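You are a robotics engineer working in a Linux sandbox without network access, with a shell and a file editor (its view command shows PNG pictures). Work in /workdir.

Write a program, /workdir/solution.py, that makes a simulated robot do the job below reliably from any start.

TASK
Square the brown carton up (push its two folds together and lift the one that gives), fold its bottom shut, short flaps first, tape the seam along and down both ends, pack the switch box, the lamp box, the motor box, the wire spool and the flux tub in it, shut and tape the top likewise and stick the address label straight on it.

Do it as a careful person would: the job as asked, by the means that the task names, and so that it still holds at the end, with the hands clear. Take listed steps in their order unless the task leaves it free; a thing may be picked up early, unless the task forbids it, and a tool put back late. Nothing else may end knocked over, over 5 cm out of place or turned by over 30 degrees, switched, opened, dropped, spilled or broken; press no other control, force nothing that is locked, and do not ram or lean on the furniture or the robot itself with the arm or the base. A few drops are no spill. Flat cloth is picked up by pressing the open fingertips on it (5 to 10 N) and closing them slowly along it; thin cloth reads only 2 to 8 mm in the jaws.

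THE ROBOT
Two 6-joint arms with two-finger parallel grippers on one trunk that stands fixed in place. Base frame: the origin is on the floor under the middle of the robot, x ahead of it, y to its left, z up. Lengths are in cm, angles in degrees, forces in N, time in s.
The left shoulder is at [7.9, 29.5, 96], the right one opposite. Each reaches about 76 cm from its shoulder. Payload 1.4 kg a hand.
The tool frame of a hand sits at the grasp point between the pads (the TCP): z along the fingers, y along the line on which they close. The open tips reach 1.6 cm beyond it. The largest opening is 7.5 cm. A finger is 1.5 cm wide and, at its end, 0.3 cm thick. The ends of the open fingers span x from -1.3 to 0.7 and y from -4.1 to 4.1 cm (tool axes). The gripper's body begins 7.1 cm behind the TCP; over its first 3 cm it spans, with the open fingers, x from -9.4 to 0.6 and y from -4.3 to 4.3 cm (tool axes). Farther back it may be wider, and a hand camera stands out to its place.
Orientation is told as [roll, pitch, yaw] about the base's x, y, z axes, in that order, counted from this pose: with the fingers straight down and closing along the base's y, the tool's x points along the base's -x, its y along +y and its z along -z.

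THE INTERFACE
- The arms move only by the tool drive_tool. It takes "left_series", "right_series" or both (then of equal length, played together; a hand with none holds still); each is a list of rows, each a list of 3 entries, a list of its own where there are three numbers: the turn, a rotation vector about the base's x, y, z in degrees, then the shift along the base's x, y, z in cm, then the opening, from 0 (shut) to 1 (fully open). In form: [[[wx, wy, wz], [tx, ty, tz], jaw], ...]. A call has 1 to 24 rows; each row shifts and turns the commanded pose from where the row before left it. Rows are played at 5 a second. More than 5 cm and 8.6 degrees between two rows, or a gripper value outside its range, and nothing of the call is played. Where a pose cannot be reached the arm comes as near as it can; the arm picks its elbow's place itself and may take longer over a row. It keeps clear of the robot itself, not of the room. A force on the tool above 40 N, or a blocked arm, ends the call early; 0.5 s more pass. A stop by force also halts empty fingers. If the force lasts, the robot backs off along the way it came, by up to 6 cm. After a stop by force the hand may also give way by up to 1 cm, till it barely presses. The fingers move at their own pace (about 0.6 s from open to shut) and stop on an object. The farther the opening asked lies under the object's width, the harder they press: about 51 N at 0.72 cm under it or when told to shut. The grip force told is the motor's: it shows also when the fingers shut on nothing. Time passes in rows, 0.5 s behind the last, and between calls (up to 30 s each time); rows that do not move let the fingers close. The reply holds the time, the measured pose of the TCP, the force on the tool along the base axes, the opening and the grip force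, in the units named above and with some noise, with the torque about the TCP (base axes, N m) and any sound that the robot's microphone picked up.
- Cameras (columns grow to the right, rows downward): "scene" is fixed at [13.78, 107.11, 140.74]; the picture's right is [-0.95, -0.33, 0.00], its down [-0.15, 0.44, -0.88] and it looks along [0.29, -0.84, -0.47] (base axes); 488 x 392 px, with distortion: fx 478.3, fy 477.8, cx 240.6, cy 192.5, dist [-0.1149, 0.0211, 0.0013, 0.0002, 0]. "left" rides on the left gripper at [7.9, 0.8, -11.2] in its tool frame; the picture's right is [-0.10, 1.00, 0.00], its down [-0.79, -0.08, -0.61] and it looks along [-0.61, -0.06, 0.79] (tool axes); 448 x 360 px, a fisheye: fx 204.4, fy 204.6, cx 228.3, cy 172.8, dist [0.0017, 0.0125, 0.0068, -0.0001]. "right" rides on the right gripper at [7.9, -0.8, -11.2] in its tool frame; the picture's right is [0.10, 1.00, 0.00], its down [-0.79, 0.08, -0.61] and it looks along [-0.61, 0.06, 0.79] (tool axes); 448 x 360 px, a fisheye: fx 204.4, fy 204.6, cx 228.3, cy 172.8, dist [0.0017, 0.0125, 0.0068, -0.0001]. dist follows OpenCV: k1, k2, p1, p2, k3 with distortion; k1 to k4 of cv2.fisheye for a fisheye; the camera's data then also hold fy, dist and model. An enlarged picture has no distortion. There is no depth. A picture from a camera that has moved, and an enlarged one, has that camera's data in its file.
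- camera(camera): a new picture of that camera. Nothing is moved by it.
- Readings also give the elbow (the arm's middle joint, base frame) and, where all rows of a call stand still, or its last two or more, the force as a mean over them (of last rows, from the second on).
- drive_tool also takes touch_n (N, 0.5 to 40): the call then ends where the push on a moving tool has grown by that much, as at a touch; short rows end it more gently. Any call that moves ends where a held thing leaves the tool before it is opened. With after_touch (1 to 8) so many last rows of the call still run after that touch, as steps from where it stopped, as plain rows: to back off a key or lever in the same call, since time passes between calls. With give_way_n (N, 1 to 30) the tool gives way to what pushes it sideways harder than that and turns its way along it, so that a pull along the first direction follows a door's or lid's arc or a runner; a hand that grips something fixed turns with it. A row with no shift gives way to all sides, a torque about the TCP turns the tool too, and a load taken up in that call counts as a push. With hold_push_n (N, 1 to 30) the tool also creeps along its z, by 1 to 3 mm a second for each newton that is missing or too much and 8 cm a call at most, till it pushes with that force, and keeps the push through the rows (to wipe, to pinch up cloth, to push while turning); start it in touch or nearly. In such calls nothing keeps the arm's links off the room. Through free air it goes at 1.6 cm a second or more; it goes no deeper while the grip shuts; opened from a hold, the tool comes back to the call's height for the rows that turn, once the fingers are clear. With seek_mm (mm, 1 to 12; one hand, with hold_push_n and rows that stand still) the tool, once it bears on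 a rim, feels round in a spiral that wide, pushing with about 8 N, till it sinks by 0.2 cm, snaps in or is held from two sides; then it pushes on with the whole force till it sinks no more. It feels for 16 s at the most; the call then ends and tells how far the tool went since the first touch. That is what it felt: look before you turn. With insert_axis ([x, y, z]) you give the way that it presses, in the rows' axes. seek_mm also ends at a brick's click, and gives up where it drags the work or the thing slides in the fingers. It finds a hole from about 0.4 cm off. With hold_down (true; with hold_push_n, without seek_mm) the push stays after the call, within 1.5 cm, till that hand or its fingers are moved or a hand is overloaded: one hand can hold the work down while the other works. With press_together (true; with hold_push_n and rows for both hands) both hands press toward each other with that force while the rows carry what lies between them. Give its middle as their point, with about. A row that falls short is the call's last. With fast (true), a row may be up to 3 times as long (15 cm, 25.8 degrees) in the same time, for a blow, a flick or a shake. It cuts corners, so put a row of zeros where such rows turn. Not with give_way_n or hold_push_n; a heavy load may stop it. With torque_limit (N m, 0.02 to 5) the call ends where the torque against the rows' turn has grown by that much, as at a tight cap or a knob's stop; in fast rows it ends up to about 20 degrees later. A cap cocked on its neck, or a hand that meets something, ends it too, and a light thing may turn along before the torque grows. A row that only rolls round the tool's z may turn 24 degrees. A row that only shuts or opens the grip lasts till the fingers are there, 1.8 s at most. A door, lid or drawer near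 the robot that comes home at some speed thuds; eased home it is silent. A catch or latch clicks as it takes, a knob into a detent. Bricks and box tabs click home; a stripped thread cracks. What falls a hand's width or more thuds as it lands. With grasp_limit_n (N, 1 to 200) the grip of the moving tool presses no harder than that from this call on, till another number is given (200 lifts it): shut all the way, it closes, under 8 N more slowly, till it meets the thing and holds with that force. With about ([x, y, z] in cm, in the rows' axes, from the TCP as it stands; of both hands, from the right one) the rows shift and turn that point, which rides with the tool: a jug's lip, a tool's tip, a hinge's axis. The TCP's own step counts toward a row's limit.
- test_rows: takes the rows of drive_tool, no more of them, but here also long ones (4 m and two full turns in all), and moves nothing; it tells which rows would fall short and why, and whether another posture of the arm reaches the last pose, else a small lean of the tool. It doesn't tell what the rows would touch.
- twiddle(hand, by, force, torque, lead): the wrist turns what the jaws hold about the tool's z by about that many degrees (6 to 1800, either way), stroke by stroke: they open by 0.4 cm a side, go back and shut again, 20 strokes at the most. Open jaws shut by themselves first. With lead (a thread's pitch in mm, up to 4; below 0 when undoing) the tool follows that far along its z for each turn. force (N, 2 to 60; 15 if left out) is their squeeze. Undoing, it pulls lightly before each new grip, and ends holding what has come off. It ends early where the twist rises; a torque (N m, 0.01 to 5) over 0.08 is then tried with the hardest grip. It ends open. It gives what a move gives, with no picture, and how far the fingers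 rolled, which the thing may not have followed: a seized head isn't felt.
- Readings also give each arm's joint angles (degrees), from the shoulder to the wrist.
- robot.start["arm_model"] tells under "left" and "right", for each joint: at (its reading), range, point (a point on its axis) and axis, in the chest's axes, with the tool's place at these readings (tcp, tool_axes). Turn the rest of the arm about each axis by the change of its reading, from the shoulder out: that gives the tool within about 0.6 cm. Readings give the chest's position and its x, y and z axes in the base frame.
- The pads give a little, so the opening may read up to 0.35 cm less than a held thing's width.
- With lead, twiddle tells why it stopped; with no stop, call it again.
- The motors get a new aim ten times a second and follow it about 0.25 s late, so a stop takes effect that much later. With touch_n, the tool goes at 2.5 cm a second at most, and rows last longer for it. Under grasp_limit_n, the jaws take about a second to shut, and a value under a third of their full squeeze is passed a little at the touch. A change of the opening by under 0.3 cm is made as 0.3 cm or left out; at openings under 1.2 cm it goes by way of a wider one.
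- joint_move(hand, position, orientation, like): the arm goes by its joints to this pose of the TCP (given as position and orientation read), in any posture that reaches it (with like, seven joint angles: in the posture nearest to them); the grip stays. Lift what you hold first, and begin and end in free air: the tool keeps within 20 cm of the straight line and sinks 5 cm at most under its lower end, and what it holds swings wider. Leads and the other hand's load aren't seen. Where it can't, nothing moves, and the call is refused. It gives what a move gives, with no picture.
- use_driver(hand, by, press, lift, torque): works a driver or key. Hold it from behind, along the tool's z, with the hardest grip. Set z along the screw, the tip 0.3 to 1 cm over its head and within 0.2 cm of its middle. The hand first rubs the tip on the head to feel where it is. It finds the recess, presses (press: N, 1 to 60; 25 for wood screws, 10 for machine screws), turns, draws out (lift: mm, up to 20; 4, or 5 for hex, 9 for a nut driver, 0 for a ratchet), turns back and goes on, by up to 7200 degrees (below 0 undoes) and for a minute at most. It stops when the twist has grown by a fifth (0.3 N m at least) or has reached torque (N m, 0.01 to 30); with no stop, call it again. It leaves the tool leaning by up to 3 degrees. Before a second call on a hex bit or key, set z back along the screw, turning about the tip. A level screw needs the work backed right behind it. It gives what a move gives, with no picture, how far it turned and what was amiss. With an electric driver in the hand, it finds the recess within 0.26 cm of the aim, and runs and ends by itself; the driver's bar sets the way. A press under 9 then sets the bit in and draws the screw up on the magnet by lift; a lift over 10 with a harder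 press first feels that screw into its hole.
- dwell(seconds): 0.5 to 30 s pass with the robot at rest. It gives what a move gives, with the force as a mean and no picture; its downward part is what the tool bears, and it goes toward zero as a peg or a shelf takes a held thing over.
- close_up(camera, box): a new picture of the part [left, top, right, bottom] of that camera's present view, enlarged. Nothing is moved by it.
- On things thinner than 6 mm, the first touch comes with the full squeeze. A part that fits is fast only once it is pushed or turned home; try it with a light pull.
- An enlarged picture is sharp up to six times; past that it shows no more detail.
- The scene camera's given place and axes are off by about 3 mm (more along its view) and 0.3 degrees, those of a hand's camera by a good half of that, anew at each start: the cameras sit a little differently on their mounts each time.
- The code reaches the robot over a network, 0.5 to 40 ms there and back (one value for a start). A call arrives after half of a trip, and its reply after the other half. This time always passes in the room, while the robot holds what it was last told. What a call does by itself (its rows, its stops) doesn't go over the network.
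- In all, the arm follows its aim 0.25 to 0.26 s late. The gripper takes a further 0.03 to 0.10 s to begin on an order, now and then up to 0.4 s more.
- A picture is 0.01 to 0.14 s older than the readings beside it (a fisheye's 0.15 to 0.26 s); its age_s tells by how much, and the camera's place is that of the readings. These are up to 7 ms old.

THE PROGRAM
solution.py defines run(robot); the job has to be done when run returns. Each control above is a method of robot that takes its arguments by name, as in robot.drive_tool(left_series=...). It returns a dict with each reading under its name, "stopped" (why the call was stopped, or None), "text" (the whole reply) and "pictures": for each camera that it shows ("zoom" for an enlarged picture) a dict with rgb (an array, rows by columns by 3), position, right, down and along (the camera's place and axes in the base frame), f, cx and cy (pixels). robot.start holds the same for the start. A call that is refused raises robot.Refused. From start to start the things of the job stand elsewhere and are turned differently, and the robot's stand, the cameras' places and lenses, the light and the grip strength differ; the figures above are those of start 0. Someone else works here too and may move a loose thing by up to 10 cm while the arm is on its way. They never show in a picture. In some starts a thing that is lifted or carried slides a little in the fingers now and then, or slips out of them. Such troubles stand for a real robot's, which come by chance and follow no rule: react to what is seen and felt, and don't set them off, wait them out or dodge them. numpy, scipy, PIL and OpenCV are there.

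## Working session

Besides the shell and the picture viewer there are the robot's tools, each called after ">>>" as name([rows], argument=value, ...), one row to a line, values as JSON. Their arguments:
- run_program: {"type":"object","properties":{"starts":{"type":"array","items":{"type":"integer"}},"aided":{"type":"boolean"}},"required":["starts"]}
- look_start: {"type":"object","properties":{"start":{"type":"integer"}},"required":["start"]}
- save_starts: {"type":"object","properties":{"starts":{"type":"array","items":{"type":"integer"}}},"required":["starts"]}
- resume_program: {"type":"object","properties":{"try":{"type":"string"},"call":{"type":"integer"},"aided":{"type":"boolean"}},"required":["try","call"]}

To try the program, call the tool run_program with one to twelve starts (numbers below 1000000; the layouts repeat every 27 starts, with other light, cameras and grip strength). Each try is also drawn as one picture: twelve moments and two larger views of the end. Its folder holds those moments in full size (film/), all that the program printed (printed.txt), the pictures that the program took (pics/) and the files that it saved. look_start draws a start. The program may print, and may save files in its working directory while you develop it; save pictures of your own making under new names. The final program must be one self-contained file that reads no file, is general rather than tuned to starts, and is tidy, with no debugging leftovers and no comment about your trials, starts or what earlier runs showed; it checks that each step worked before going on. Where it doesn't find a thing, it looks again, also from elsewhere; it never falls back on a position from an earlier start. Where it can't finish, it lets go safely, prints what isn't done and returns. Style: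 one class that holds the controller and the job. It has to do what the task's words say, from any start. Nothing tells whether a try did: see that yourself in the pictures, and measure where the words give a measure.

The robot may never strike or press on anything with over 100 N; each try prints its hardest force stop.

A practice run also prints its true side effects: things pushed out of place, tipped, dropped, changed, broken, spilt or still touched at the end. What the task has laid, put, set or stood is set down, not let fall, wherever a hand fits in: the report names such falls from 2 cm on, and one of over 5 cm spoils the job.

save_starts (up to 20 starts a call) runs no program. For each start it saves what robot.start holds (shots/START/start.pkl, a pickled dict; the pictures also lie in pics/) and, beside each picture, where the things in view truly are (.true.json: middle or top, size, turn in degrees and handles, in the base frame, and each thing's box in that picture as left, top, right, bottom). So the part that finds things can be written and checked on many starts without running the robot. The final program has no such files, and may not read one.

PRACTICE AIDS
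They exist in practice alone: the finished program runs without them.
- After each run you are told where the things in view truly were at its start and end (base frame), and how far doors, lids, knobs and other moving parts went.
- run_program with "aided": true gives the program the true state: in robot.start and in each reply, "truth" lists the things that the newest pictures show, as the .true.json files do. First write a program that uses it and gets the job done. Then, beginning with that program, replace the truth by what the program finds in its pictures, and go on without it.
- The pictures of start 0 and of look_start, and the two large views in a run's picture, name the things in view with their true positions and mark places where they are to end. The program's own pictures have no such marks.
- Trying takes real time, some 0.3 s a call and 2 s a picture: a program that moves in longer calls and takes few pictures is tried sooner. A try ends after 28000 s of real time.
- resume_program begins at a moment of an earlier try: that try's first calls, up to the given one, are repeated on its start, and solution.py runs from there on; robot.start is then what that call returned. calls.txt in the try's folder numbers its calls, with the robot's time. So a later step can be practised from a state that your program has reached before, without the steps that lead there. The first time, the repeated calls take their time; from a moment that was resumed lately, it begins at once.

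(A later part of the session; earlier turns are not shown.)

```bash
cd /workdir; sed -n 1,420p src/g_job.py
```

```text
# ---------------------------------------------------------------- the job's measures

REST = np.array([-25, -5, 105, 66, 88, -15.])
SURVEY = np.array([[-47, 0, 102, 69, 87, -17], [2, 15, 112, 61, 135, 74], [44, 29, 94, 17, 131, 68], [43, -1, 133, 4, 99, 54], [34, 48, 55, 53, 84, 22],
                   [28, 21, 70, 64, 81, 2], [59, 38, 74, 52, 122, -19], [-11, 26, 79, 75, 90, -101], [24, 35, 81, 69, 34, -73], [-21, 24, 91, 69, 53, -77],
                   [-34, -11, 139, 24, 47, -52], [-29, -51, 151, 25, 83, -35], [17, 28, 88, 64, 115, 13], [20, 39, 65, 78, 83, 25], [-16, 18, 74, 77, 87, -16]], float)
NO_LOAD = np.zeros((0, 4))
WORK_YAW = -35

# The tape gun's frame lies in its middle plane, x along the handle to the head.
GUN_MIDDLE = pose([0, 0, 2.9])
GUN_WEIGHT = 4.5
ROLLER = np.array([14.1, -5, 0])
GUN_BALLS = np.array([(x, -1.7, 0, 1.8) for x in range(-14, 0, 3)] + [(*p[:3], 3.3) for p in circle(3.6, 1, 0, 2.4, 6)]
                     + [(x, y, z, 1.4) for x, y in ((14.1, -5), (12.5, -3.3), (10, -3.5)) for z in (-1.6, 1.4)])
CARRYING_GRASP = pose([-7.5, -1.72, -.5], zy(spin(1, 80) @ X, Y))
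TAPING_GRASP = pose([-6, -1.72, -.5], zy(spin(1, 85) @ X, -Y))

# The roller's way in the rim's frame: x, z, the handle's lean, the push along x and along z.
TAPE_START = [(12.6, -5.3, -20, 0, 0), (12.05, -5.3, -20, -6, 0), (12.05, -3, -20, -6, 0), (12.05, -.5, -20, -3, 0), (12.05, 2, -20, -2, 0), (9.2, 2, -20, 0, 0)]
TAPE_FIRST_HALF = [(9.2, 1.3, -20, 0, -3), (9.2, 1.3, -20, 0, -7), (6.5, 1.3, -20, 0, -7), (4, 1.3, -20, 0, -7), (.5, 1.3, -20, 0, -7)]
TAPE_SECOND_HALF = [(-2, 1.3, -5, 0, -7), (-5, 1.3, 15, 0, -7), (-8, 1.3, 30, 0, -7), (-10.2, 1.3, 45, 0, -6), (-11.2, 1.3, 48, 0, -2), (-13, 1, 50, 0, 0),
                    (-13, -1, 52, 0, 0), (-12.1, -1, 52, 5, 0), (-12.1, -3, 52, 5, 0), (-12.1, -5.6, 52, 5, 0)]

# How the hands stand, in the rim's frame, while the short flaps are at these angles, and for other work on the flaps.
SHORT_ANGLES = [20, 115, 160]
SHORT_STANCES = {'left': [zy([.73, 0, -.67], Y), zy([.63, 0, -.77], Y), zx([.12, -.18, -.98], [-.99, .1, -.14])],
                 'right': [zx([-.17, .62, -.77], [.08, -.8, -.6]), zx([-.45, .45, -.77], [.1, -.86, -.5]), zx([-.05, .28, -.95], [.83, -.5, -.2])]}
LONG_STANCES = {'left': zx([.6, -.45, -.62], [-.7, -.1, -.6]), 'right': zx([.2, .7, -.7], [-.3, -.6, -.7])}
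SPREAD_STANCES = {'left': zx([.02, .24, -.97], [.17, -.96, -.24]), 'right': zx([.17, .56, -.81], [-.29, -.76, -.59])}
TIP_STANCES = {'left': zy(spin(2, -60) @ spin(1, 26) @ X, -Z), 'right': zy(spin(2, 70) @ spin(1, 42) @ X, Z) @ spin(2, -30)}
END_HOLD = spin(1, -35) @ DOWN
SIDE_HOLD = zx([.22, -.6, -.77], [.26, -.72, .64])

# For each thing in the order of packing: its place on the carton's floor, and how the hand should lean to put it there.
SLOTS = {'flux tub': (.6, 2.7, 8), 'wire spool': (-4.2, -2.8, 0), 'switch box': (-5.6, 2.9, -3), 'motor box': (2.8, -2.8, 20), 'lamp box': (6.4, 2.8, 33)}
PINCH_DEPTH = 1.6


def gun_on_carton(S, x, z, lean):
    """The gun's pose with its roller at x, z over the seam."""
    axes = spin(1, -lean) @ np.column_stack([-Z, X, -Y])
    return S @ pose([x, 0, z] - axes @ ROLLER, axes)


def label_grasp(slant, pitch, twist, back=0):
    """The tool's pose on the label's free end, in the frame of the label's feeder."""
    axes = spin(1, pitch) @ spin(0, twist) @ zy(spin(2, slant) @ X, -Z)
    return tip_pose([-4.5, 0, 7.5] + 1.5 * spin(1, pitch)[:, 0], axes, TIP + Z * back)


def load_balls(T, balls):
    return np.c_[app(T, balls[:, :3]), balls[:, 3]]


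def area_round(T, reach):
    return T[0, 3] - reach, T[0, 3] + reach, T[1, 3] - reach, T[1, 3] + reach


class Packer:
    """Drives the two arms and does the job."""

    def __init__(self, robot):
        self.robot, self.now = robot, dict(robot.start)
        self.aim = {hand: self.read(hand) for hand in HANDS}
        self.jaw = dict.fromkeys(HANDS, 0.0)
        self.load = dict.fromkeys(HANDS, NO_LOAD)
        self.error = dict.fromkeys(HANDS, 0 * ERROR_SIZES)
        self.gain = dict.fromkeys(HANDS, 1.0)
        self.mount, self.places, self.fixed = {}, {}, []
        self.box = self.grasp = self.spot = self.flat_spot = self.gun_home = self.gun_spot = self.edge = None

    # ------------------------------------------------------------ readings

    def call(self, control, **arguments):
        reply = getattr(self.robot, control)(**arguments)
        self.now.update(reply)
        return reply

    def read(self, hand):
        return pose(self.now[hand + '_position'], rpy(*self.now[hand + '_orientation']))

    def tool(self, hand):
        return true_tool(hand, joints(hand, self.read(hand))[0], self.error[hand])

    def tip(self, hand, tip=TIP):
        return app(self.tool(hand), tip)

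    def width(self, hand):
        return self.now[hand + '_width']

    def posture(self, hand):
        return joints(hand, self.tool(hand))[0]

    def reach(self, hand, T):
        """Joint angles for true poses, and how far the motors then are from their limits."""
        Q, margin = joints(hand, T)
        motors = Q - joint_error(hand, Q, self.error[hand])
        return Q, np.minimum(margin + 2, np.minimum(motors - LIMITS[:, 0], LIMITS[:, 1] - motors).min(-1))

    def balls(self, hand, width=None):
        return np.vstack([hand_balls(hand, self.width(hand) if width is None else width), self.load[hand]])

    def arm(self, hand):
        return arm_balls(hand, self.posture(hand), self.balls(hand))

    def things(self, *but):
        return [box for name, T in self.places.items() if name not in but for box in placed_blocks(T, THINGS[name].blocks)]

    def room(self, *but):
        return BODY + [BENCH] + self.fixed + self.things(*but) + (plates(self.box) if self.box and 'carton' not in but else [])

    # ------------------------------------------------------------ moving

    def play(self, goals, step, rest=0, shortfalls=4, **options):
        """Moves the hands in step through these poses, given as the arms read them."""
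        track, owner = {hand: [self.aim[hand]] for hand in goals}, []
        for k in range(max(map(len, goals.values()))):
            legs = {hand: (track[hand][-1], way[min(k, len(way) - 1)]) for hand, way in goals.items()}
            size = max(max(norm(B[:3, 3] - A[:3, 3]) / step, norm(rvec(B @ inv(A))) / min(8, 3 + 1.5 * step)) for A, B in legs.values())
            n = int(size) + 1
            owner += [k] * n
            for hand, (A, B) in legs.items():
                track[hand] += [blend(A, B, (i + 1) / n) for i in range(n)]
        owner += owner[-1:] * rest
        for first in range(0, len(owner), 24):
            part = {hand: (way + way[-1:] * rest)[first:first + 25] for hand, way in track.items()}
            rows = {hand + '_series': [[rvec(B @ inv(A)).tolist(), (B - A)[:3, 3].tolist(), float(self.jaw[hand])] for A, B in zip(way, way[1:])]
                    for hand, way in part.items()}
            reply = self.call('drive_tool', **rows, **options)
            short = {hand: int(row) for hand, row in re.findall(r'(left|right) hand out of reach.*?row (\d+)', reply['text'])}
            row = min(short.values(), default=24)
            for hand, way in part.items():
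                self.aim[hand] = self.read(hand) if hand in short or reply['stopped'] and not short else way[min(row, len(way) - 1)]
            if short and shortfalls:
                done = owner[first + row - 1] + 1
                if done <= owner[-1]:
                    self.play({hand: way[min(done, len(way) - 1):] for hand, way in goals.items()}, step, rest, shortfalls - 1, **options)
                return
            if short or reply['stopped']:
                raise RuntimeError('an arm was stopped: %s' % (reply['stopped'] or 'out of reach'))

    def drive(self, ways, step=3.0, rest=0):
        """Moves the hands in step through these true poses."""
        self.play({hand: [reading_for(hand, T, self.error[hand]) for T in np.reshape(way, (-1, 4, 4))] for hand, way in ways.items()}, step, rest)

    def nudge(self, hand, shift, step=2.0):
        self.drive({hand: shifted(self.tool(hand), shift)}, step)

    def grip(self, hand, jaw, **options):
        self.jaw[hand] = jaw
        self.play({hand: [self.aim[hand]]}, 1, 3, **options)

    def arrive(self, hand, T, step=1.5):
        """Moves straight to T and takes up what the soft joints lack."""
        self.drive({hand: T}, step)
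        for _ in range(2):
            off, twist = (T - self.tool(hand))[:3, 3], rvec(T @ inv(self.tool(hand)))
            if norm(off) < .2 and norm(twist) < 1:
                break
            A = self.aim[hand]
            self.play({hand: [pose(A[:3, 3] + np.clip(off, -1, 1), rmat(np.clip(twist, -4, 4)) @ A[:3, :3])]}, step)

    def swing(self, hand, way, aim=lambda T: T, step=4.5):
        """Moves through these joint angles."""
        poses = [tool_at(hand, q) for a, b in zip(way, way[1:]) for q in between(a, b, 1)]
        kept = poses[:1]
        for T, after in zip(poses[1:], poses[2:]):
            if norm((after - kept[-1])[:3, 3]) > .95 * step or norm(rvec(after @ inv(kept[-1]))) > 7.5:
                kept.append(T)
        self.play({hand: [aim(T) for T in kept + poses[-1:]]}, step, 1)

    def travel(self, hand, T, jaw=None):
        """Moves to T round whatever is in the way."""
        if jaw is not None:
            self.jaw[hand] = jaw
        balls, boxes, other = self.balls(hand, max(self.width(hand), 7.5 * self.jaw[hand])), self.room(), self.arm(OTHER[hand])
        goal, margin = self.reach(hand, T)
        for room in (2.5, 1.2):
            way = margin > -3 and route(self.posture(hand), goal, lambda Q: clearance(hand, Q, balls, boxes, other), room)
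            if way:
                return self.swing(hand, way, lambda T: reading_for(hand, self.bearing(hand, T), self.error[hand]), 3 if len(self.load[hand]) else 4.5)
        raise RuntimeError('no way is free for the %s hand' % hand)

    def retire(self, *hands):
        for hand in hands or HANDS:
            self.travel(hand, tool_at(hand, REST))

    def bearing(self, hand, T, push=0 * Z):
        """The aim for T that makes up for the weight of a held gun and for its roller's push."""
        if hand == 'left' or self.grasp is None:
            return T
        G = T @ inv(self.grasp)
        return loaded(hand, T, (Z * GUN_WEIGHT, G[:3, 3]), (push, app(G, ROLLER)))

    def lead(self, contact, stages, push, low, high):
        """Leads both fingertips through contact(hand, stage), a tool pose and axes; where one trails, its push grows within bounds."""
        push, stages = dict.fromkeys(HANDS, np.array(push, float)), [np.broadcast_to(s, 2) for s in stages]
        for start, end in zip(stages, stages[1:]):
            ways = {hand: [contact(hand, s) for s in np.linspace(a, b, 4)[1:]] for hand, a, b in zip(HANDS, start, end)}
            self.drive({hand: [loaded(hand, T, (axes @ push[hand], app(T, TIP))) for T, axes in way] for hand, way in ways.items()}, 1)
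            for hand, way in ways.items():
                T, axes = way[-1]
                push[hand] = np.clip(push[hand] + 1.6 * (app(T, TIP) - self.tip(hand)) @ axes, low, high)

    def upright_fingers(self, hand, points, width=0):
        """The steepest orientation in which the fingertips get to all these points with ease."""
        angles, axes = orientations(np.arange(-90, 91, 15), np.arange(-10, 46, 5), [-10, 0, 10])
        Q, margin = self.reach(hand, tip_pose(np.asarray(points)[:, None], axes))
        ease = np.minimum(margin.min(0), 14) / 3 - np.abs(angles) @ [.005, .05, .08]
        best = np.argsort(-ease)[:60]
        gap = clearance(hand, Q[:, best], self.balls(hand, width), BODY + self.fixed + self.things('flat carton')).min(0)
        return axes[best[np.argmax(ease[best] + 2 * np.minimum(gap, 2))]]

    # ------------------------------------------------------------ seeing

    def see(self, hand):
        picture = self.call('camera', camera=hand)['pictures'][hand]
        view = make_view(picture, hand, self.read(hand), joints(hand, self.read(hand))[0])
        place_views([view], self.error)
        (own, radii), (other, others) = self.arm(hand), self.arm(OTHER[hand])
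        view.free = free_pixels(view, np.vstack([own, other]), np.r_[radii, others + .7])
        view.rgb = (view.rgb * self.gain[hand]).astype(np.float32)
        self.mount[hand] = view.mount
        return view

    def look(self, hand, target, far, azimuths=range(-180, 180, 30), elevations=(55, 70, 85)):
        """A picture of the target from the best of these directions."""
        G = grid(azimuths, elevations, np.arange(-180, 180, 20))
        back = spin(2, G[:, 0]) @ spin(1, -G[:, 1])
        T = pose(target + far * back[..., 0], back @ spin(1, -90) @ spin(2, G[:, 2]) @ spin(0, -24)) @ inv(self.mount[hand])
        Q, margin = self.reach(hand, T)
        ease = np.minimum(margin, 15) / 4 - norm((Q - self.posture(hand)) * JOINT_LEVERS) / 25
        best = np.argsort(-ease)[:150]
        gap = clearance(hand, Q[best], self.balls(hand), self.room(), self.arm(OTHER[hand]))
        self.travel(hand, T[best[np.argmax(ease[best] + 2 * np.minimum(gap, 3.5))]])
        return self.see(hand)

    def find(self, name, hand):
        """Looks for a thing round its last place, from several sides if need be."""
        last, views = self.places[name], []
        size = norm(THINGS[name].lines[:, :2]).max()
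        for azimuths, far in ((range(-180, 180, 30), 22), (range(90, 180, 15), 26), (range(-180, -89, 15), 28)):
            views.append(self.look(hand, app(last, Z * THINGS[name].level), far + .6 * size, azimuths))
            T = locate(views, name, area_round(last, size + 14), last[2, 3])
            if T is not None:
                self.places[name] = T
                return T
        raise RuntimeError('the %s is not to be seen' % name)

    def still_there(self, name, hand):
        """Checks a thing's place from where the hand hovers; if it is gone, finds it anew."""
        last = self.places[name]
        T = locate([self.see(hand)], name, area_round(last, norm(THINGS[name].lines[:, :2]).max() + 3), last[2, 3])
        if T is not None and norm((T - last)[:2, 3]) < .8 and abs(wrap(yaw_of(T) - yaw_of(last), 180)) < 6 + 90 * (len(THINGS[name].yaws) == 1):
            return True
        self.find(name, hand)
        return False

    def carton_views(self, hands):
        middle = app(rim(self.box), -Z * (5.6 if self.box.lying else 1))
        return [self.look(hand, middle, 32, SIDE[hand] * np.arange(80, 171, 15), (35, 45, 55)) for hand in hands]

    def measure_carton(self, hands=HANDS, doubt=1.0):
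        self.carton_views(hands)

    def survey(self):
        """Looks the bench over with both hands, learns the arms' errors from the pictures and finds the things."""
        views = []
        for hand in HANDS:
            self.swing(hand, [self.posture(hand), SURVEY[0]])
        for hand in HANDS:
            for a, b in zip(SURVEY, SURVEY[1:]):
                self.swing(hand, [a, b])
                views.append(self.see(hand))
            self.swing(hand, [SURVEY[-1], SURVEY[0] if hand == 'left' else REST])
        self.error, matched = calibrate(views)
        if matched < 300:
            raise RuntimeError('the pictures of the bench do not agree')
        for hand in HANDS:
            own = [view for view in views if view.hand == hand]
            plan = plan_view(own, (35, 80, -60, 60), TABLE, 1)
            self.gain[hand] = WOOD / np.median(plan.rgb[plan.free > 0], 0)
            for view in own:
                view.rgb = (view.rgb * self.gain[hand]).astype(np.float32)
        self.edge, end = bench_edges(views)
        self.fixed = [block(-50, 150, end - 20, end, 0, 200)]
        areas = {'board': (50, 95, -45, 55), 'tray': (18, 80, 5, 70), 'flat carton': (15, 80, -35, 50), 'tape gun': (18, 78, -55, 10), 'label': (25, 80, -70, -10)}
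        for name in [*areas, *SLOTS]:
            area, floor = (areas[name], TABLE) if name in areas else (area_round(self.places['tray'], 24), TABLE + .4)
            T = locate(views, name, area, floor)
            self.places[name] = flat(np.mean(area[:2]), np.mean(area[2:]), 0, floor) if T is None else T
            if T is None:
                self.find(name, 'left' if self.places[name][1, 3] > 0 else 'right')
        beyond_tray = self.places['tray'][1, 3] + 19
        self.fixed.append(block(self.edge, 120, beyond_tray, 120, TABLE, TABLE + 9))
        self.gun_home = self.places['tape gun']
        self.share_out_bench()

    def share_out_bench(self):
        """Chooses where the carton is squared, where it then stands and where the gun lies in between."""
        boxes = self.fixed + self.things('flat carton', 'tape gun')
        flat_room, standing_room = [block(-18, 18, -13.1, 13.1, 0, 1), block(-28, 27, -3, 9.5, 0, 1)], [block(-11.5, 11.5, -10, 13, 0, 1), block(0, 20, -3, 3, 0, 1)]
        spots = []
        for blocks, best, yaw in ((flat_room, (45.5, 0), -90), (standing_room, (max(43, self.edge + 11.5), 0), WORK_YAW)):
            G = grid(span(best[0], 2, 1), span(best[1], 16, 1), [yaw])
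            spots.append(G[np.argmin(cramping(flat(*G.T), blocks, boxes, 3) + np.abs(G[:, :2] - best) @ [.6, .3])])
        self.flat_spot, self.spot = spots
        way = slide_way(place_of(self.places['flat carton']), self.flat_spot, flat_room[:1], boxes)
        taken = [box for place in way[::4] for box in placed_blocks(flat(*place), flat_room[:1])]
        taken += placed_blocks(flat(*self.flat_spot), flat_room) + placed_blocks(flat(*self.spot), [block(-15, 15, -13, 13, 0, 1)])
        T = flat(*grid(np.arange(self.edge, 60, 1.5), np.arange(-75, -15, 1.5), np.arange(-120, 61, 7.5)).T)
        Q, margin = self.reach('right', np.array([shifted(T @ GUN_MIDDLE @ grasp, Z * up) for up in (0, 7) for grasp in (CARRYING_GRASP, TAPING_GRASP)]))
        footing = app(T, [[-3, -3, 0], [-3, 3, 0], [11, -5, 0], [8, 4, 0]])[..., 0].min(-1) - self.edge
        fit_for = np.flatnonzero((margin.min(0) > 3) & (footing > 1))
        score = np.minimum(margin.min(0)[fit_for], 12) / 4 + np.minimum(footing[fit_for], 3) / 2
        score -= cramping(T[fit_for], THINGS['tape gun'].blocks, boxes + taken, 3)
        best = np.argsort(-score)[:200]
        gap = clearance('right', Q[:2, fit_for[best]], hand_balls('right', 6), BODY + boxes).min(0)
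        self.gun_spot = T[fit_for[best[np.argmax(score[best] + np.minimum(gap, 3))]]]

    # ------------------------------------------------------------ the tape gun

    def take_gun(self, grasp):
        for _ in range(4):
            G = flat(*place_of(self.find('tape gun', 'right'))) @ GUN_MIDDLE
            self.travel('right', shifted(G @ grasp, 7 * Z), .8)
            if not self.still_there('tape gun', 'right'):
                continue
            self.arrive('right', G @ grasp)
            self.grip('right', 0, grasp_limit_n=200)
            if 1.8 < self.width('right') < 3.6:
                self.grasp = inv(G) @ self.tool('right')
                self.load['right'] = load_balls(inv(self.grasp), GUN_BALLS)
                del self.places['tape gun']
                return self.drive({'right': self.bearing('right', shifted(G @ self.grasp, 5 * Z))}, 1.5)
            self.grip('right', .8)
            self.nudge('right', 7 * Z)
        raise RuntimeError('the tape gun cannot be grasped')

    def put_gun(self, place):
        T = flat(*place_of(place)) @ GUN_MIDDLE @ self.grasp
        self.travel('right', shifted(T, 5 * Z))
        self.drive({'right': [self.bearing('right', shifted(T, .7 * Z)), T]}, 1)
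        self.grip('right', .8)
        self.grasp, self.load['right'], self.places['tape gun'] = None, NO_LOAD, place
        self.nudge('right', 7 * Z)

    def clear_gun_away(self):
        """Lays the gun out of the carton's way, turned so that the hand can take it from the other side for taping."""
        self.take_gun(CARRYING_GRASP)
        self.put_gun(self.gun_spot)

    def put_gun_back(self):
        self.take_gun(CARRYING_GRASP)
        self.put_gun(self.gun_home)

    # ------------------------------------------------------------ opening the carton

    def slide_flat(self):
        """Draws the flat carton with two fingertips to where both folds can be reached."""
        for attempt in range(6):
            self.retire('right')
            start = place_of(self.find('flat carton', 'left'))
            way = slide_way(start, self.flat_spot, THINGS['flat carton'].blocks, self.fixed + self.things('flat carton'))
            if (np.abs(way[0] - way[-1]) < np.array([2, 1.2, 5]) * (1 + attempt / 3)).all():
                return
            way = way[np.abs(way[:, 2] - way[0, 2]) < 55]
            T = flat(*way.T)
            middle = T[len(T) // 2]
            points = {hand: app(T, app(inv(middle), middle[:3, 3] + [-2, 9 * SIDE[hand], .7])) for hand in HANDS}
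            axes = {hand: self.upright_fingers(hand, points[hand][::4]) for hand in HANDS}
            for hand in HANDS:
                self.travel(hand, tip_pose(points[hand][0] + 4 * Z, axes[hand]), 0)

            def contact(hand, s):
                return tip_pose([np.interp(s, range(len(way)), p) for p in points[hand].T], axes[hand]), np.eye(3)

            count = int(max(norm(np.diff(p, axis=0)).sum() for p in points.values()) / 3) + 2
            self.lead(contact, [0, 0, *np.linspace(0, len(way) - 1, count)[1:], len(way) - 1], -7 * Z, [-6, -6, -7], [6, 6, -7])
            self.drive({hand: shifted(self.tool(hand), 5 * Z) for hand in HANDS})
            self.places['flat carton'] = T[-1]
        raise RuntimeError('the flat carton does not slide')

    def push_folds(self):
        """Pushes the two folds together, lifts the one that gives and bends it past square, since it springs back."""
        K = flat(*place_of(self.places['flat carton']))
        yaw, along = yaw_of(K) + 90, K[:3, 0]
        tips = {'left': TIP - .15 * Y, 'right': TIP + .9 * Y}
        fold_x = {'left': -18, 'right': 18}

        def stance(hand, angle):
            if hand == 'left':
                return rpy(-np.interp(angle, [60, 90, 112], [26, 34, 51]), 0, yaw)
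            return rpy(22 + .3 * min(angle, 90) - .3 * max(angle - 118, 0), -.15 * min(angle, 90), yaw)

        def beside(hand, out, z):
            return tip_pose(app(K, [fold_x[hand] - SIDE[hand] * out, 0, z]), stance(hand, 0), tips[hand])

        for hand, jaw in zip(HANDS, (0, .2)):
            self.travel(hand, beside(hand, 1.4, 4), jaw)
        self.drive({hand: beside(hand, 1.4, -.8) for hand in HANDS}, .8, 2)
        clear = {hand: self.tip(hand, tips[hand])[2] - TABLE + .3 for hand in HANDS}
        self.drive({hand: [beside(hand, out, clear[hand]) for out in (1.4, -1)] for hand in HANDS}, .6, 1)
        found = {hand: self.tip(hand, tips[hand]) for hand in HANDS}
        if abs(norm(found['left'] - found['right']) - 36.3) > 1.2:
            self.drive({hand: [beside(hand, 1.4, .3), beside(hand, 1.4, 5)] for hand in HANDS})
            return False

        def folds(angle):
            a = np.radians(angle)
            return {'left': found['left'], 'right': found['right'] + 15 * (Z * np.sin(a) - along * (1 - np.cos(a)))}

        def pressing(hand, angle, force):
            p = folds(angle)[hand]
            return loaded(hand, tip_pose(p, stance(hand, angle), tips[hand]), (force, p))

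        for force, angle in ((8, 0), (20, 0), (20, 6), (20, 10), (18, 15), (16, 22), (14, 30), (11, 45), (9, 60), (7, 75), (5, 90), (4, 102), (5, 112)):
```

```bash
cd /workdir; sed -n 420,783p src/g_job.py
```

```text
        for force, angle in ((8, 0), (20, 0), (20, 6), (20, 10), (18, 15), (16, 22), (14, 30), (11, 45), (9, 60), (7, 75), (5, 90), (4, 102), (5, 112)):
            push = force * unit(folds(angle)['left'] + .3 * Z - folds(angle)['right'])
            self.drive({'left': pressing('left', angle, -push * [1, 1, 0] - Z * (3 + .1 * force)), 'right': pressing('right', angle, push - 2 * Z * (angle == 0))}, .8)
            if angle < 70 and norm(self.tip('left') - self.tip('right')) < norm(folds(angle)['left'] - folds(angle)['right']) - 3.5:
                self.drive({hand: shifted(self.tool(hand), 3 * Z - 4 * SIDE[hand] * along) for hand in HANDS})
                return False
        self.drive({'left': [tip_pose(self.tip('left') - out * along + up * Z, stance('left', angle))
                             for out, up, angle in ((4, 3, 108), (9, 8, 90), (12, 15, 65))]})
        self.drive({'right': [pressing('right', angle, -5 * Z) for angle in (118, 128, 136, 142)]}, 1.2)
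        self.call('dwell', seconds=15)
        self.drive({'right': [pressing('right', angle, 0 * Z) for angle in (135, 120, 105, 95)]}, 1.2)
        self.nudge('right', 7 * along + 3 * Z)
        del self.places['flat carton']
        self.box = carton(*app(K, [-7.3, -5.6, 0])[:2], yaw_of(K), 5, lying=True)
        return True

    def square_up(self):
        for _ in range(3):
            self.slide_flat()
            if self.push_folds():
                return self.measure_carton(doubt=2)
        raise RuntimeError('the carton does not open')

    def stand_up(self):
        """Takes the lying carton by its upper flap and stands it on the working spot."""
        start, depth = rim(self.box), self.box.depth
        middle, yaw = app(start, -5.6 * Z), self.box.numbers[2]
        pinch = app(inv(start) @ hinges(self.box)[1][F], [0, 0, FLAP - 1.6]) + 5.6 * Z

        def hold(s, slant, lift=0, back=0):
            tilt = 90 * (1 - s)
            z = TABLE + 7.85 * np.sin(np.radians(tilt)) + (depth - 5.6) * np.cos(np.radians(tilt)) + lift
            C = flat(*(middle[:2] + s * (self.spot[:2] - middle[:2])), yaw + s * (self.spot[2] - yaw), z) @ turn(0, tilt)
            axes = spin(0, -22 * (1 - s)) @ zy(spin(1, -slant) @ -Z, Y)
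            return C @ pose(pinch - back * axes[:, 2], axes)

        slants = np.arange(15, 61, 5)
        Q, margin = self.reach('left', np.array([[hold(0, a, 0, 5)] + [hold(s, a, 2 * s) for s in (0, .3, .6, 1)] for a in slants]))
        gap = clearance('left', Q, hand_balls('left', 5), BODY + self.fixed + self.things()).min(1)
        slant = slants[np.argmax(np.minimum(margin.min(1), 15) + 3 * np.minimum(gap, 2) - np.abs(slants - 35) / 10)]
        self.retire('right')
        self.travel('left', hold(0, slant, 0, 5), .7)
        self.arrive('left', hold(0, slant))
        self.grip('left', 0, grasp_limit_n=200)
        self.drive({'left': [hold(s, slant, 2.5 * s) for s in np.linspace(0, 1, 13)[1:]]})
        self.drive({'left': hold(1, slant)}, .7, 1)
        self.grip('left', .5)
        self.drive({'left': hold(1, slant, 0, 5)})
        self.box = carton(*self.spot, self.box.numbers[3], depth=depth)
        self.measure_carton()

    def true_up(self):
        """Takes both long flaps and shears the carton just past square; if it is askew, it collapses between the hands."""
        for _ in range(4):
            skew, axes = self.box.numbers[3], rim(self.box)[:3, :3]
            if -5.5 < skew < .5:
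                return
            flaps = hinges(self.box)[1]
            holds = {hand: pose(app(flaps[k], [along, 0, FLAP - 1.6]), axes @ zy(X - Z, Y)) for hand, k, along in (('left', F, 0), ('right', N, -4.5))}
            for hand in HANDS:
                self.travel(hand, holds[hand] @ pose(-5 * Z), .4)
            for hand in HANDS:
                self.arrive(hand, holds[hand])
                self.grip(hand, 0, grasp_limit_n=30)
            holds = {hand: shifted(self.tool(hand), -SIDE[hand] * 7.67 * np.radians(skew + 4) * axes[:, 0]) for hand in HANDS}
            for hand in HANDS * 2:
                self.arrive(hand, holds[hand], .5)
            for hand in HANDS:
                self.grip(hand, .4)
            self.draw_back()
            self.box.numbers[3] = -3
            self.measure_carton()
        raise RuntimeError('the carton does not stay square')

    # ------------------------------------------------------------ flaps

    def on_flaps(self, flaps, stance, radius, out, along=(0, 0)):
        """The contact for lead(): each hand's fingertip on its flap, this far from the hinge and outside the card."""
        S = rim(self.box)

        def contact(hand, angle, out=out, radius=radius):
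            k = HANDS.index(hand)
            axes = flap_axes(self.box, flaps[k], angle)
            return tip_pose(app(axes, [along[k], out, radius]), S[:3, :3] @ stance(hand, angle)), axes[:3, :3]
        return contact

    def draw_back(self, far=5):
        self.drive({hand: self.tool(hand) @ pose(-far * Z) for hand in HANDS})

    def fold_short_flaps(self):
        """Folds them in and presses one after the other down into the carton, so that they stay shut."""
        def stance(hand, angle):
            s = np.interp(angle, SHORT_ANGLES, range(3))
            A, B = SHORT_STANCES[hand][min(int(s), 1):][:2]
            return blend(pose(R=A), pose(R=B), s - min(int(s), 1))[:3, :3]

        for _ in range(3):
            start = self.box.numbers[4:6].copy()
            if start.min() > 80:
                return
            if self.box.depth == OPEN_DEPTH and start.max() < 45:
                self.true_up()
            contact = self.on_flaps((L, R), stance, 5.8, .5)
            for hand, angle in zip(HANDS, start):
                self.travel(hand, contact(hand, angle, 3)[0], 0)
            stages = [start] + [np.maximum(start, a) for a in (-30, -15, 0, 8, 18, 30, 45, 60, 78, 96, 115) if a > start.min()]
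            stages += [(115, 135), (115, 150), (115, 162), (115, 162), (115, 120), (135, 120), (150, 120), (162, 120), (162, 120), (120, 115)]
            self.lead(contact, stages, -2 * Y, [-3, -7, -3], [3, 0, 3])
            self.lead(contact, [(120, 115), 60], 0 * Y, 0, 0)
            self.draw_back()
            self.box.numbers[4:6] = 90
            self.measure_carton()
        if self.box.numbers[4:6].min() < 70:
            raise RuntimeError('the short flaps do not stay shut')

    def fold_long_flaps(self):
        contact = self.on_flaps((F, N), lambda hand, angle: LONG_STANCES[hand], 6, .5, (-2, -1))
        for _ in range(3):
            start = self.box.numbers[[4 + F, 4 + N]]
            for hand, angle in zip(HANDS, start):
                self.travel(hand, contact(hand, angle, 2.5)[0], 0)
            self.lead(contact, [start] + [np.maximum(start, a) for a in (10, 22, 36, 50, 65, 80, 92, 98, 98) if a > start.min()], -2 * Y, [-3, -9, -3], [3, 0, 3])
            self.lead(contact, [96, 60, 30], 0 * Y, 0, 0)
            self.draw_back()
            self.box.numbers[6:] = 50
            self.measure_carton()
            if self.box.numbers[6:].min() > 40:
                return
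        raise RuntimeError('the long flaps do not stay folded')

    def spread_short_flaps(self):
        """Bends them outward to make room for the hand."""
        contact = self.on_flaps((L, R), lambda hand, angle: SPREAD_STANCES[hand], 6, -.5)
        for _ in range(3):
            start = self.box.numbers[4:6].copy()
            for hand, angle in zip(HANDS, start):
                self.travel(hand, contact(hand, angle, -2, 9.5)[0], 0)
            self.drive({hand: contact(hand, angle, -1.5)[0] for hand, angle in zip(HANDS, start)})
            self.lead(contact, [start] + [np.minimum(start, a) for a in (0, -10, -22, -36, -52, -68, -85)], 2 * Y, [-3, 0, -3], [3, 7, 3])
            self.drive({hand: [contact(hand, angle, out)[0] for angle, out in ((-60, -.5), (-35, -1), (-20, -2.5))] for hand in HANDS}, 1.5)
            self.drive({hand: shifted(self.tool(hand), 4 * Z) for hand in HANDS})
            self.box.numbers[4:6] = -40
            self.measure_carton()
            if self.box.numbers[4:6].max() < -25:
                return
        raise RuntimeError('the short flaps do not stay open')

    # ------------------------------------------------------------ taping

    def roll(self, S, way):
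        """Rolls the gun through these stations, keeping it on the seam; returns where the roller has got to."""
        drift = 0
        for x, z, lean, along, down in way:
            T = shifted(gun_on_carton(S, x, z, lean), drift * S[:3, 1]) @ self.grasp
            self.drive({'right': self.bearing('right', T, S[:3, :3] @ [along, 0, down])}, .8)
            roller = app(inv(S) @ self.tool('right') @ inv(self.grasp), ROLLER)
            drift = np.clip(drift - .7 * roller[1], -1, 1)
        return roller

    def press_down(self, T, force):
        self.drive({'left': loaded('left', T, (-Z * force, app(T, TIP)))}, 1)

    def tape(self):
        """Holds the long flaps shut with the left hand and rolls the tape up one end, along the seam and down the other."""
        self.take_gun(TAPING_GRASP)
        S = rim(self.box)
        self.travel('left', S @ tip_pose([-7.5, 0, 7.8], END_HOLD), .9)
        for z, jaw, force in ((4.3, .8, 0), (2.5, .65, 5), (1, .5, 10), (.2, .42, 13)):
            self.jaw['left'] = jaw
            self.press_down(S @ tip_pose([-7.5, 0, z], END_HOLD), force)
        self.box.numbers[4:] = 90
        self.travel('right', gun_on_carton(S, 14.5, -5, -20) @ self.grasp)
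        if self.roll(S, TAPE_START)[0] > 10.6:
            self.roll(S, [(8, 2.4, -20, 0, 0), (8.5, 2, -20, 0, 0)])
        self.roll(S, TAPE_FIRST_HALF)
        self.drive({'left': [S @ tip_pose([-8, 0, z], END_HOLD) for z in (0, 3)]}, 1)
        self.travel('left', S @ tip_pose([-1, 6.5, 3], SIDE_HOLD), 0)
        self.press_down(S @ tip_pose([-1, 5.7, .5], SIDE_HOLD), 14)
        self.roll(S, TAPE_SECOND_HALF)
        for lean in (44, 36, 28, 20):
            self.roll(S, [(-12.1, -5.6, lean, 5, 0)])
            if 'snap' in self.now['text']:
                break
        self.roll(S, [(-12.3, -5.6, lean, 0, 0), (-16.5, -5.6, lean, 0, 0)])
        self.drive({'left': [S @ tip_pose(p, SIDE_HOLD) for p in ([-1, 5.7, .5], [-1, 6.2, 3.5])]})
        self.retire('left')
        self.drive({'right': self.bearing('right', gun_on_carton(S, -18, 4, lean) @ self.grasp)}, 2)
        self.put_gun(self.gun_spot)
        self.measure_carton()
        if self.box.numbers[6:].min() < 80:
            raise RuntimeError('the tape does not hold the flaps')

    # ------------------------------------------------------------ turning the carton over

    def tip_over(self):
        """Tips the carton between two fingertips, and lets its taped end down on the far one."""
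        G = flat(*self.box.numbers[:3])
        stances = {hand: G[:3, :3] @ TIP_STANCES[hand] for hand in HANDS}

        def tilted(angle):
            return G @ pose([0, 7.85 - 17.2 * min(angle / 48, 1), 0], spin(0, -angle))

        def pin(hand, angle, gap, force):
            K = tilted(angle)
            out = K[:3, 1] * SIDE[hand]
            p = app(K, [0, 0, 13.3] if hand == 'left' else [0, -15.7, 16.7]) + out * (.3 + gap)
            return loaded(hand, tip_pose(p, stances[hand]), (-out * force, p))

        for hand in HANDS:
            self.travel(hand, pin(hand, 0, 2.5, 0), 0)
        self.drive({hand: [pin(hand, 0, 0, 0)] + [pin(hand, angle, 0, 4 * (angle < 50)) for angle in np.linspace(0, 54, 15)] for hand in HANDS}, 1)
        self.nudge('right', 4 * Z - 4 * G[:3, 1])
        way = []
        for angle in range(60, 91, 6):
            back = np.interp(angle, [54, 84, 90], [4.5, 2, -1.5])
            p = app(tilted(angle), OPEN_DEPTH * Z) + back * stances['left'][:, 2] - Z * (.8 + .25 * back)
            way.append(tip_pose(np.maximum(p, [-99, -99, TABLE + 1.6]), stances['left']))
        self.drive({'left': way}, .6)
        self.nudge('left', 2 * G[:3, 1] + 7 * Z)
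        self.box = carton(*app(G, [0, .3, 0])[:2], self.box.numbers[2], depth=SHUT_DEPTH, lying=True)
        self.measure_carton(doubt=2.5)

    # ------------------------------------------------------------ packing

    def inside(self):
        """The carton's walls and flaps as thick blocks that leave only its inside free."""
        return [box for wall, flap, half in zip(*hinges(self.box), HALF_WALL)
                for box in placed_blocks(wall, [block(-30, 30, -.18, 20, -20, 0)]) + placed_blocks(flap, [block(.5 - half, half - .5, -.18, 10, 0, FLAP)])]

    def plan_pick(self, name):
        """The tool's pose on a thing, the hand's pitch and the width between the fingers."""
        (length, breadth, height), T = SIZES[name], self.places[name]
        yaws = np.arange(-120, 121, 10) if length == breadth else yaw_of(T) + np.arange(0, 360, 90 if length < 6.3 else 180)
        angles, axes = orientations(yaws, np.arange(-10, 46, 5), np.arange(-20, 21, 5))
        widths = np.where(np.abs(wrap(angles[:, 0] - yaw_of(T), 180)) < 45, breadth, length)
        poses = tip_pose(app(T, Z * (height - PINCH_DEPTH)), axes)
        Q, margin = self.reach('left', np.array([poses, shifted(poses, 5 * Z)]))
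        score = np.minimum(margin.min(0), 20) / 15 - 9 * (margin.min(0) < 3) - np.abs(angles[:, 1] - SLOTS[name][2]) / 15 - np.abs(angles[:, 2]) / 8 - (widths > breadth)
        for width in set(widths):
            score[widths == width] += 4 * np.minimum(clearance('left', Q[0, widths == width], hand_balls('left', min(width + 2.2, 7.5)), self.room(name, 'tray')), .6)
        best = score.argmax()
        return poses[best], angles[best, 1], widths[best]

    def plan_place(self, name, pitch, width):
        """The tool's poses from over the carton down to a thing's place in it."""
        (length, breadth, height), S, walls, balls = SIZES[name], rim(self.box), self.inside(), hand_balls('left', width + .8)
        half = np.array([length + breadth - width, width, height]) / 2
        angles, axes = orientations(yaw_of(S) + np.arange(-30, 31, 10) * (1 if length == breadth else .33), pitch + np.arange(-15, 16, 5), np.arange(-8, 9, 4))
        held = axes @ rpy(0, -pitch, 0).T
        middle = app(S, [*SLOTS[name][:2], .75 - self.box.depth]) + Z * (np.abs(held[:, 2]) @ half)[:, None]
        tips = middle + held[:, :, 2] * (half[2] - PINCH_DEPTH)
        Q, margin = self.reach('left', tip_pose(tips, axes))
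        score = np.minimum(margin, 15) / 10 + 3 * np.minimum(clearance('left', Q, balls, walls), 1.3)
        best = np.argmax(score - np.abs(angles - [yaw_of(S), pitch, 0]) @ [.05 * (length > breadth), .067, .067])
        (yaw, pitch, roll), (x, y, z) = angles[best], app(inv(S), tips[best])
        way = [tip_pose(tips[best], axes[best])]
        for up in (3.5, 7, 11, 15, FLAP + 3.5 - z):
            G = grid(x + np.arange(-3, 4) * (up > 4), [y, y * .6 if up > 4 else y], pitch + np.arange(0, 11, 2.5))
            poses = tip_pose(app(S, np.c_[G[:, :2], np.full(len(G), z + up)]), rpy(roll, -G[:, 2], yaw))
            Q, margin = self.reach('left', poses)
            score = np.minimum(margin, 12) / 3 + 2 * np.minimum(clearance('left', Q, balls, walls), 2) - np.maximum(np.abs(G[:, 0]) - 6, 0)
            best = np.argmax(score - np.abs(G - [x, y, pitch]) @ [.15, .1, .03])
            x, y, pitch = G[best]
            way.append(poses[best])
        return way[::-1]

    def pack(self, name):
        self.retire('right')
        for _ in range(4):
            self.find(name, 'left')
            T, pitch, width = self.plan_pick(name)
            self.travel('left', shifted(T, 6 * Z), min((width + 2.2) / 7.5, 1))
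            if not self.still_there(name, 'left'):
                continue
            self.arrive('left', T)
            self.grip('left', 0, grasp_limit_n=20)
            if abs(self.width('left') - width) < .7:
                break
            self.grip('left', min((width + 2.2) / 7.5, 1))
            self.nudge('left', 6 * Z)
        else:
            raise RuntimeError('the %s cannot be grasped' % name)
        self.load['left'] = load_balls(inv(T) @ self.places.pop(name), np.array([[0, 0, SIZES[name][2] / 2, norm(SIZES[name]) / 2 - .8]]))
        self.nudge('left', 6 * Z, 1.5)
        way = self.plan_place(name, pitch, width)
        self.travel('left', way[0])
        self.see('left')
        self.drive({'left': way[1:-1] + [shifted(way[-1], Z)]}, 2)
        self.drive({'left': shifted(way[-1], .1 * Z)}, .5, 1)
        self.grip('left', (width + 1) / 7.5)
        self.load['left'] = NO_LOAD
        self.drive({'left': way[-2::-1]}, 2)
        self.see('left')

    # ------------------------------------------------------------ the label

    def take_label(self):
        """Peels the label off its feeder by its free end; returns the tool's pose in the frame of that end."""
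        G = grid(np.arange(0, 41, 5), np.arange(10, 41, 5), np.arange(-10, 41, 10))
        for _ in range(3):
            K = self.find('label', 'right')
            Q, margin = self.reach('right', np.array([[K @ label_grasp(*g, back) for back in (0, 4)] for g in G]))
            gap = clearance('right', Q, hand_balls('right', 2.6), self.room('label')).min(1)
            slant, pitch, twist = G[np.argmax(np.minimum(margin.min(1), 10) + 3 * np.minimum(gap, 1.5) - np.abs(G - [15, 15, 0]) @ [.05, .08, .08])]
            self.travel('right', K @ label_grasp(slant, pitch, twist, 4), .35)
            self.see('right')
            self.arrive('right', K @ label_grasp(slant, pitch, twist), 1)
            self.grip('right', 0, grasp_limit_n=200)
            T = self.tool('right')
            self.drive({'right': [shifted(T, K[:3, :3] @ shift) for shift in ([-.3, 0, 1], [-1, 0, 2.5], [-2, 0, 4.5], [-4, 0, 7.5])]}, .7)
            grasp = tip_pose(1.5 * X, zy(spin(2, slant + 3) @ X, -Z))
            self.load['right'] = load_balls(inv(grasp), np.array([(x, 0, -.1 * x, 2.8) for x in (3, 6.5)]))
            return grasp

    def stick_label(self):
        self.retire('left')
        grasp, S = self.take_label(), rim(self.box)

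        def held(x, z, tilt):
            return S @ pose([x, -4.3, z], spin(1, tilt)) @ grasp

        self.travel('right', held(-3.5, 9, 30))
        self.look('left', app(held(-3.5, 9, 30) @ inv(grasp), 4.5 * X), 20)
        self.drive({'right': [held(*k) for k in ((-2.8, 6, 30), (-3.2, 5, 30), (-3.8, 3.5, 28), (-4.2, 2, 25), (-4.3, 1.1, 22))]}, .6, 1)
        self.grip('right', .12)
        self.load['right'] = NO_LOAD
        self.drive({'right': [held(-7.3, 1.1, 22)]}, .5)
        self.nudge('right', 4 * Z)
        self.retire('left')
        points = app(S, [[x, -4.3, .3] for x in (3.6, 1.2, -1.2, -3.6)])
        axes = self.upright_fingers('right', points)
        self.travel('right', tip_pose(points[0] + 3 * Z, axes), .3)
        for p in points:
            T = tip_pose(p, axes)
            self.drive({'right': [shifted(T, Z), loaded('right', T, (-8 * Z, p))]}, 1, 2)
            self.drive({'right': shifted(T, 1.5 * Z)}, 1)
        self.nudge('right', 3 * Z)
        self.measure_carton()

    def make_room_for_gun(self):
        """Pushes the carton off the gun's place, if it stands on it."""
        G, far = flat(*self.box.numbers[:3]), np.arange(0, 18.)
        places, outside = shifted(G, far[:, None] * G[:3, 1]), [block(-10.85, 10.85, -7.85, 7.85, 0, 1)]
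        home = placed_blocks(self.gun_home, THINGS['tape gun'].blocks + [block(-9, 3, -6.5, 3, 0, 6)])
        far = far[np.argmin(cramping(places, outside, home + self.things(), 2.5) + .05 * far)]
        if far:
            def pushing(s):
                return G @ tip_pose([0, s - 8.2, 3.5], zy([0, .75, -.66], -X))

            self.travel('right', pushing(-2.5), 1)
            self.drive({'right': [pushing(far + .8), pushing(far - 3)]}, 1)
            self.box.numbers[:2] += far * G[:2, 1]
            self.measure_carton(doubt=1.5)

    # ------------------------------------------------------------ the whole job

    def steps(self):
        shutting = [('folding the short flaps of the %s', self.fold_short_flaps), ('folding the long flaps of the %s', self.fold_long_flaps), ('taping the %s', self.tape)]
        return ([('finding the things', self.survey), ('clearing the gun away', self.clear_gun_away), ('squaring the carton', self.square_up),
                 ('standing it bottom up', self.stand_up)] + [(text % 'bottom', step) for text, step in shutting]
                + [('tipping it over', self.tip_over), ('standing it upright', self.stand_up), ('opening its top', self.spread_short_flaps)]
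                + [('packing the ' + name, lambda name=name: self.pack(name)) for name in SLOTS] + [(text % 'top', step) for text, step in shutting]
                + [('sticking the label on', self.stick_label), ('making room for the gun', self.make_room_for_gun), ('putting the gun back', self.put_gun_back),
                   ('taking the hands away', self.retire)])
```

```bash
cd /workdir; cat src/e_carton.py; cat src/c_fit.py; cat lg.sh; cat ed.py
```

```text
# ---------------------------------------------------------------- the opened carton

# Its walls and flaps: the short ones at the left and right end of the seam, the near and the far long one.
L, R, N, F = range(4)
HALF_WALL = np.array([7.85, 7.85, 10.85, 10.85])
FLAP, OPEN_DEPTH, SHUT_DEPTH = 7.5, 18.7, 11.55


def carton(x, y, yaw, skew=0, flaps=(0, 0, 0, 0), depth=OPEN_DEPTH, lying=False):
    """A carton with the middle of its upper (if lying: nearer) rim over x, y; a flap's angle is 0 when straight, 90 when shut."""
    return SimpleNamespace(numbers=np.array([x, y, yaw, skew, *flaps], float), depth=depth, lying=lying)


def rim(box, numbers=None):
    """The frame in the middle of the rim: x along the seam, y to the far wall, z out of the carton."""
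    x, y, yaw = (box.numbers if numbers is None else numbers).T[:3]
    return flat(x, y, yaw) @ (pose([0, 0, 7.85], spin(0, 90)) if box.lying else pose([0, 0, box.depth]))


def hinges(box, numbers=None):
    """Frames on the four hinges (x along, y outward, z along the wall), and those of the flaps on them."""
    numbers = box.numbers if numbers is None else numbers
    skew = spin(2, -numbers[..., 3])
    H = np.stack([pose([-10.67, 0, -.4], skew) @ turn(2, 90), pose([10.67, 0, -.4], skew) @ turn(2, -90),
                  pose(-7.67 * skew[..., 1], spin(2, 180)), pose(7.67 * skew[..., 1])], -3)
    H = rim(box, numbers)[..., None, :, :] @ H
    return H, H @ turn(0, numbers[..., 4:])


def plates(box, numbers=None):
    out = []
    for wall, flap, half in zip(*hinges(box, numbers), HALF_WALL):
        out += placed_blocks(wall, [block(-half, half, -.18, .18, -box.depth, 0)]) + placed_blocks(flap, [block(.5 - half, half - .5, -.18, .18, 0, FLAP)])
    return out


def flap_axes(box, k, angle):
    return hinges(box)[0][k] @ turn(0, angle)


# ---------------------------------------------------------------- fitting outlines to pictures

def slopes(rgb):
    tone = cv2.GaussianBlur(np.log(rgb.astype(np.float32) + 14), (0, 0), .7)
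    light = tone.mean(2, keepdims=True)
    tone = light + 2.5 * (tone - light)
    return cv2.Sobel(tone, -1, 1, 0, scale=1 / 8), cv2.Sobel(tone, -1, 0, 1, scale=1 / 8)


def edge_field(gu, gv, free, faint):
    """For each pixel the strength and the doubled angle of the edge through it; strong edges count little more than clear ones."""
    uu, vv, uv = (gu * gu).mean(2), (gv * gv).mean(2), (gu * gv).mean(2)
    return np.dstack([vv - uu, -2 * uv]) * (free / (cv2.GaussianBlur(uu + vv, (0, 0), 1.5) + faint ** 2))[..., None].astype(np.float32)


def edges(view, blur):
    fields = view.__dict__.setdefault('fields', {})
    if 0 not in fields:
        fields[0] = edge_field(*slopes(view.rgb), view.free, .016)
    if blur not in fields:
        fields[blur] = cv2.GaussianBlur(fields[0], (0, 0), blur) * np.hypot(1, blur / 1.2)
    return fields[blur]


def plan_view(views, box, z, step=.2):
    """What the views together show in a level plane: things at that height come out sharp."""
    P = plan_points(*box, z, step)
    total, gu, gv, colour = 1e-4, 0, 0, 0
    for view in views:
        ray = view.T[:3, 3] - P
        far, uv = norm(ray), project(view, P)
        free = cv2.erode(sample(view.free, uv, cv2.INTER_NEAREST), np.ones((5, 5), np.uint8))
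        weight = (free * (far < 65) * (ray[..., 2] / far) ** 2 * (30 / far) ** 2).astype(np.float32)[..., None]
        rgb = sample(view.rgb, uv)
        u, v = slopes(rgb)
        total, gu, gv, colour = total + weight, gu + weight * u, gv + weight * v, colour + weight * rgb
    free = (total[..., 0] > .02).astype(np.uint8)
    return SimpleNamespace(dist='plan', corner=P[0, 0], step=step, rgb=colour / total, free=free,
                           fields={0: edge_field(gu / total, gv / total, free, .012)})


def line(a, b, n):
    """Points along an edge, each with a second one a little further on."""
    a, b = np.asarray(a, float), np.asarray(b, float)
    P = a[..., None, :] + (b - a)[..., None, :] * ((np.arange(n) + .5) / n)[:, None]
    return np.concatenate([P, P + .1 * unit(b - a)[..., None, :]], -1)


def outline(corners, every=1.0, closed=True):
    corners = np.asarray(corners, float)
    ends = list(zip(corners, np.roll(corners, -1, 0)))[:None if closed else -1]
    return np.vstack([line(a, b, max(1, round(norm(b - a) / every))) for a, b in ends])


def oblong(x0, x1, y0, y1, z, every=1.0):
    return outline([(x0, y0, z), (x1, y0, z), (x1, y1, z), (x0, y1, z)], every)


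def circle(x, y, z, radius, n=24):
    R = spin(2, np.arange(n) * 360 / n)
    P = R[:, :, 0] * radius + [x, y, z]
    return np.hstack([P, P + .1 * R[:, :, 1]])


def carried(T, lines):
    return np.concatenate([app(T, lines[..., :3]), app(T, lines[..., 3:])], -1)


def in_sight(view, P, boxes):
    """Which points the view shows, with these boxes in the way."""
    seen = sample(view.free, project(view, P), cv2.INTER_NEAREST) > 0
    if isinstance(view.dist, str):
        return seen
    for T, half in boxes:
        p, eye = app(inv(T), P), app(inv(T), view.T[:3, 3])
        half = np.maximum(half - .12, .02)
        with np.errstate(all='ignore'):
            ends = np.stack([(-half - p) / (eye - p), (half - p) / (eye - p)])
        enter, leave = ends.min(0).max(-1), ends.max(0).min(-1)
        seen &= (enter > leave) | (leave < .004) | (enter > 1)
    return seen


def agreement(view, lines, blur):
    """How well each point of these outlines lies on a like edge of the view; blur is in cm."""
    uv = project(view, lines[..., :3])
    d = unit(project(view, lines[..., 3:]) - uv + 1e-9)
    pixel = view.step if isinstance(view.dist, str) else norm(lines.reshape(-1, 6)[::7, :3].mean(0) - view.T[:3, 3]) / view.f[0]
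    field = sample(edges(view, round(2 * blur / pixel) / 2), uv)
    return field[..., 0] * (d[..., 0] ** 2 - d[..., 1] ** 2) + field[..., 1] * 2 * d[..., 0] * d[..., 1]


def rating(views, model, guesses, blur, seen=None):
    out = []
    for part in np.array_split(guesses, -(-len(guesses) // 2000)):
        lines = model(part)
        if seen is None:
            out.append(np.mean([agreement(v, lines, blur).mean(-1) for v in views], 0))
        else:
            total = sum(agreement(v, lines[:, s], blur).sum(-1) for v, s in zip(views, seen) if s.any())
            out.append(np.zeros(len(part)) + total / (sum(s.sum() for s in seen) + 5))
    return np.concatenate(out)


def fit(views, model, guess, doubt, solids=None, blurs=(.8, .5, .3, .15, 0, 0), pull=.01, tries=300):
    """The numbers near guess with which model's outlines lie best on the views' edges, and how well they do."""
    rng = np.random.default_rng(0)
    guess, doubt = np.asarray(guess, float), np.asarray(doubt, float)
    best, spread = guess, np.diag(doubt)
    for blur in blurs:
        P = model(best[None])[0, :, :3]
        seen = [in_sight(v, P, solids(best) if solids else []) for v in views]
        guesses = np.vstack([best, best + rng.normal(size=(tries, len(best))) @ spread])
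        score = rating(views, model, guesses, blur, seen)
        order = np.argsort(pull * (((guesses - guess) / (doubt + 1e-9)) ** 2).sum(1) - score)
        best, off = guesses[order[0]], guesses[order[:tries // 20]] - guesses[order[0]]
        spread = np.linalg.cholesky(off.T @ off / len(off) + np.diag(doubt / 40 + 1e-9) ** 2).T
    return best, score[order[0]]
#!/bin/bash
# lg.sh run [from-stage]
for d in runs/$1_start*; do echo "--- $d"; awk -v s="${2:-0}" '/== [0-9]+ /{on=($4>=s)} on||s==0' $d/log.txt | grep -v "^ \|^Runtime\|^$" | sed 's/(the readings are.*//' | cut -c1-${3:-175}; done
def sub(f,*pairs):
    f='/workdir/src/'+f; s=open(f).read()
    for a,b in zip(pairs[::2],pairs[1::2]):
        assert s.count(a)==1,(s.count(a),a); s=s.replace(a,b)
    open(f,'w').write(s)
def cut(f,start,end,new):
    f='/workdir/src/'+f; s=open(f).read(); assert s.count(start)==1,(s.count(start),start); i=s.index(start); j=s.index(end,i+1) if end else len(s); open(f,'w').write(s[:i]+new+s[j:])
```

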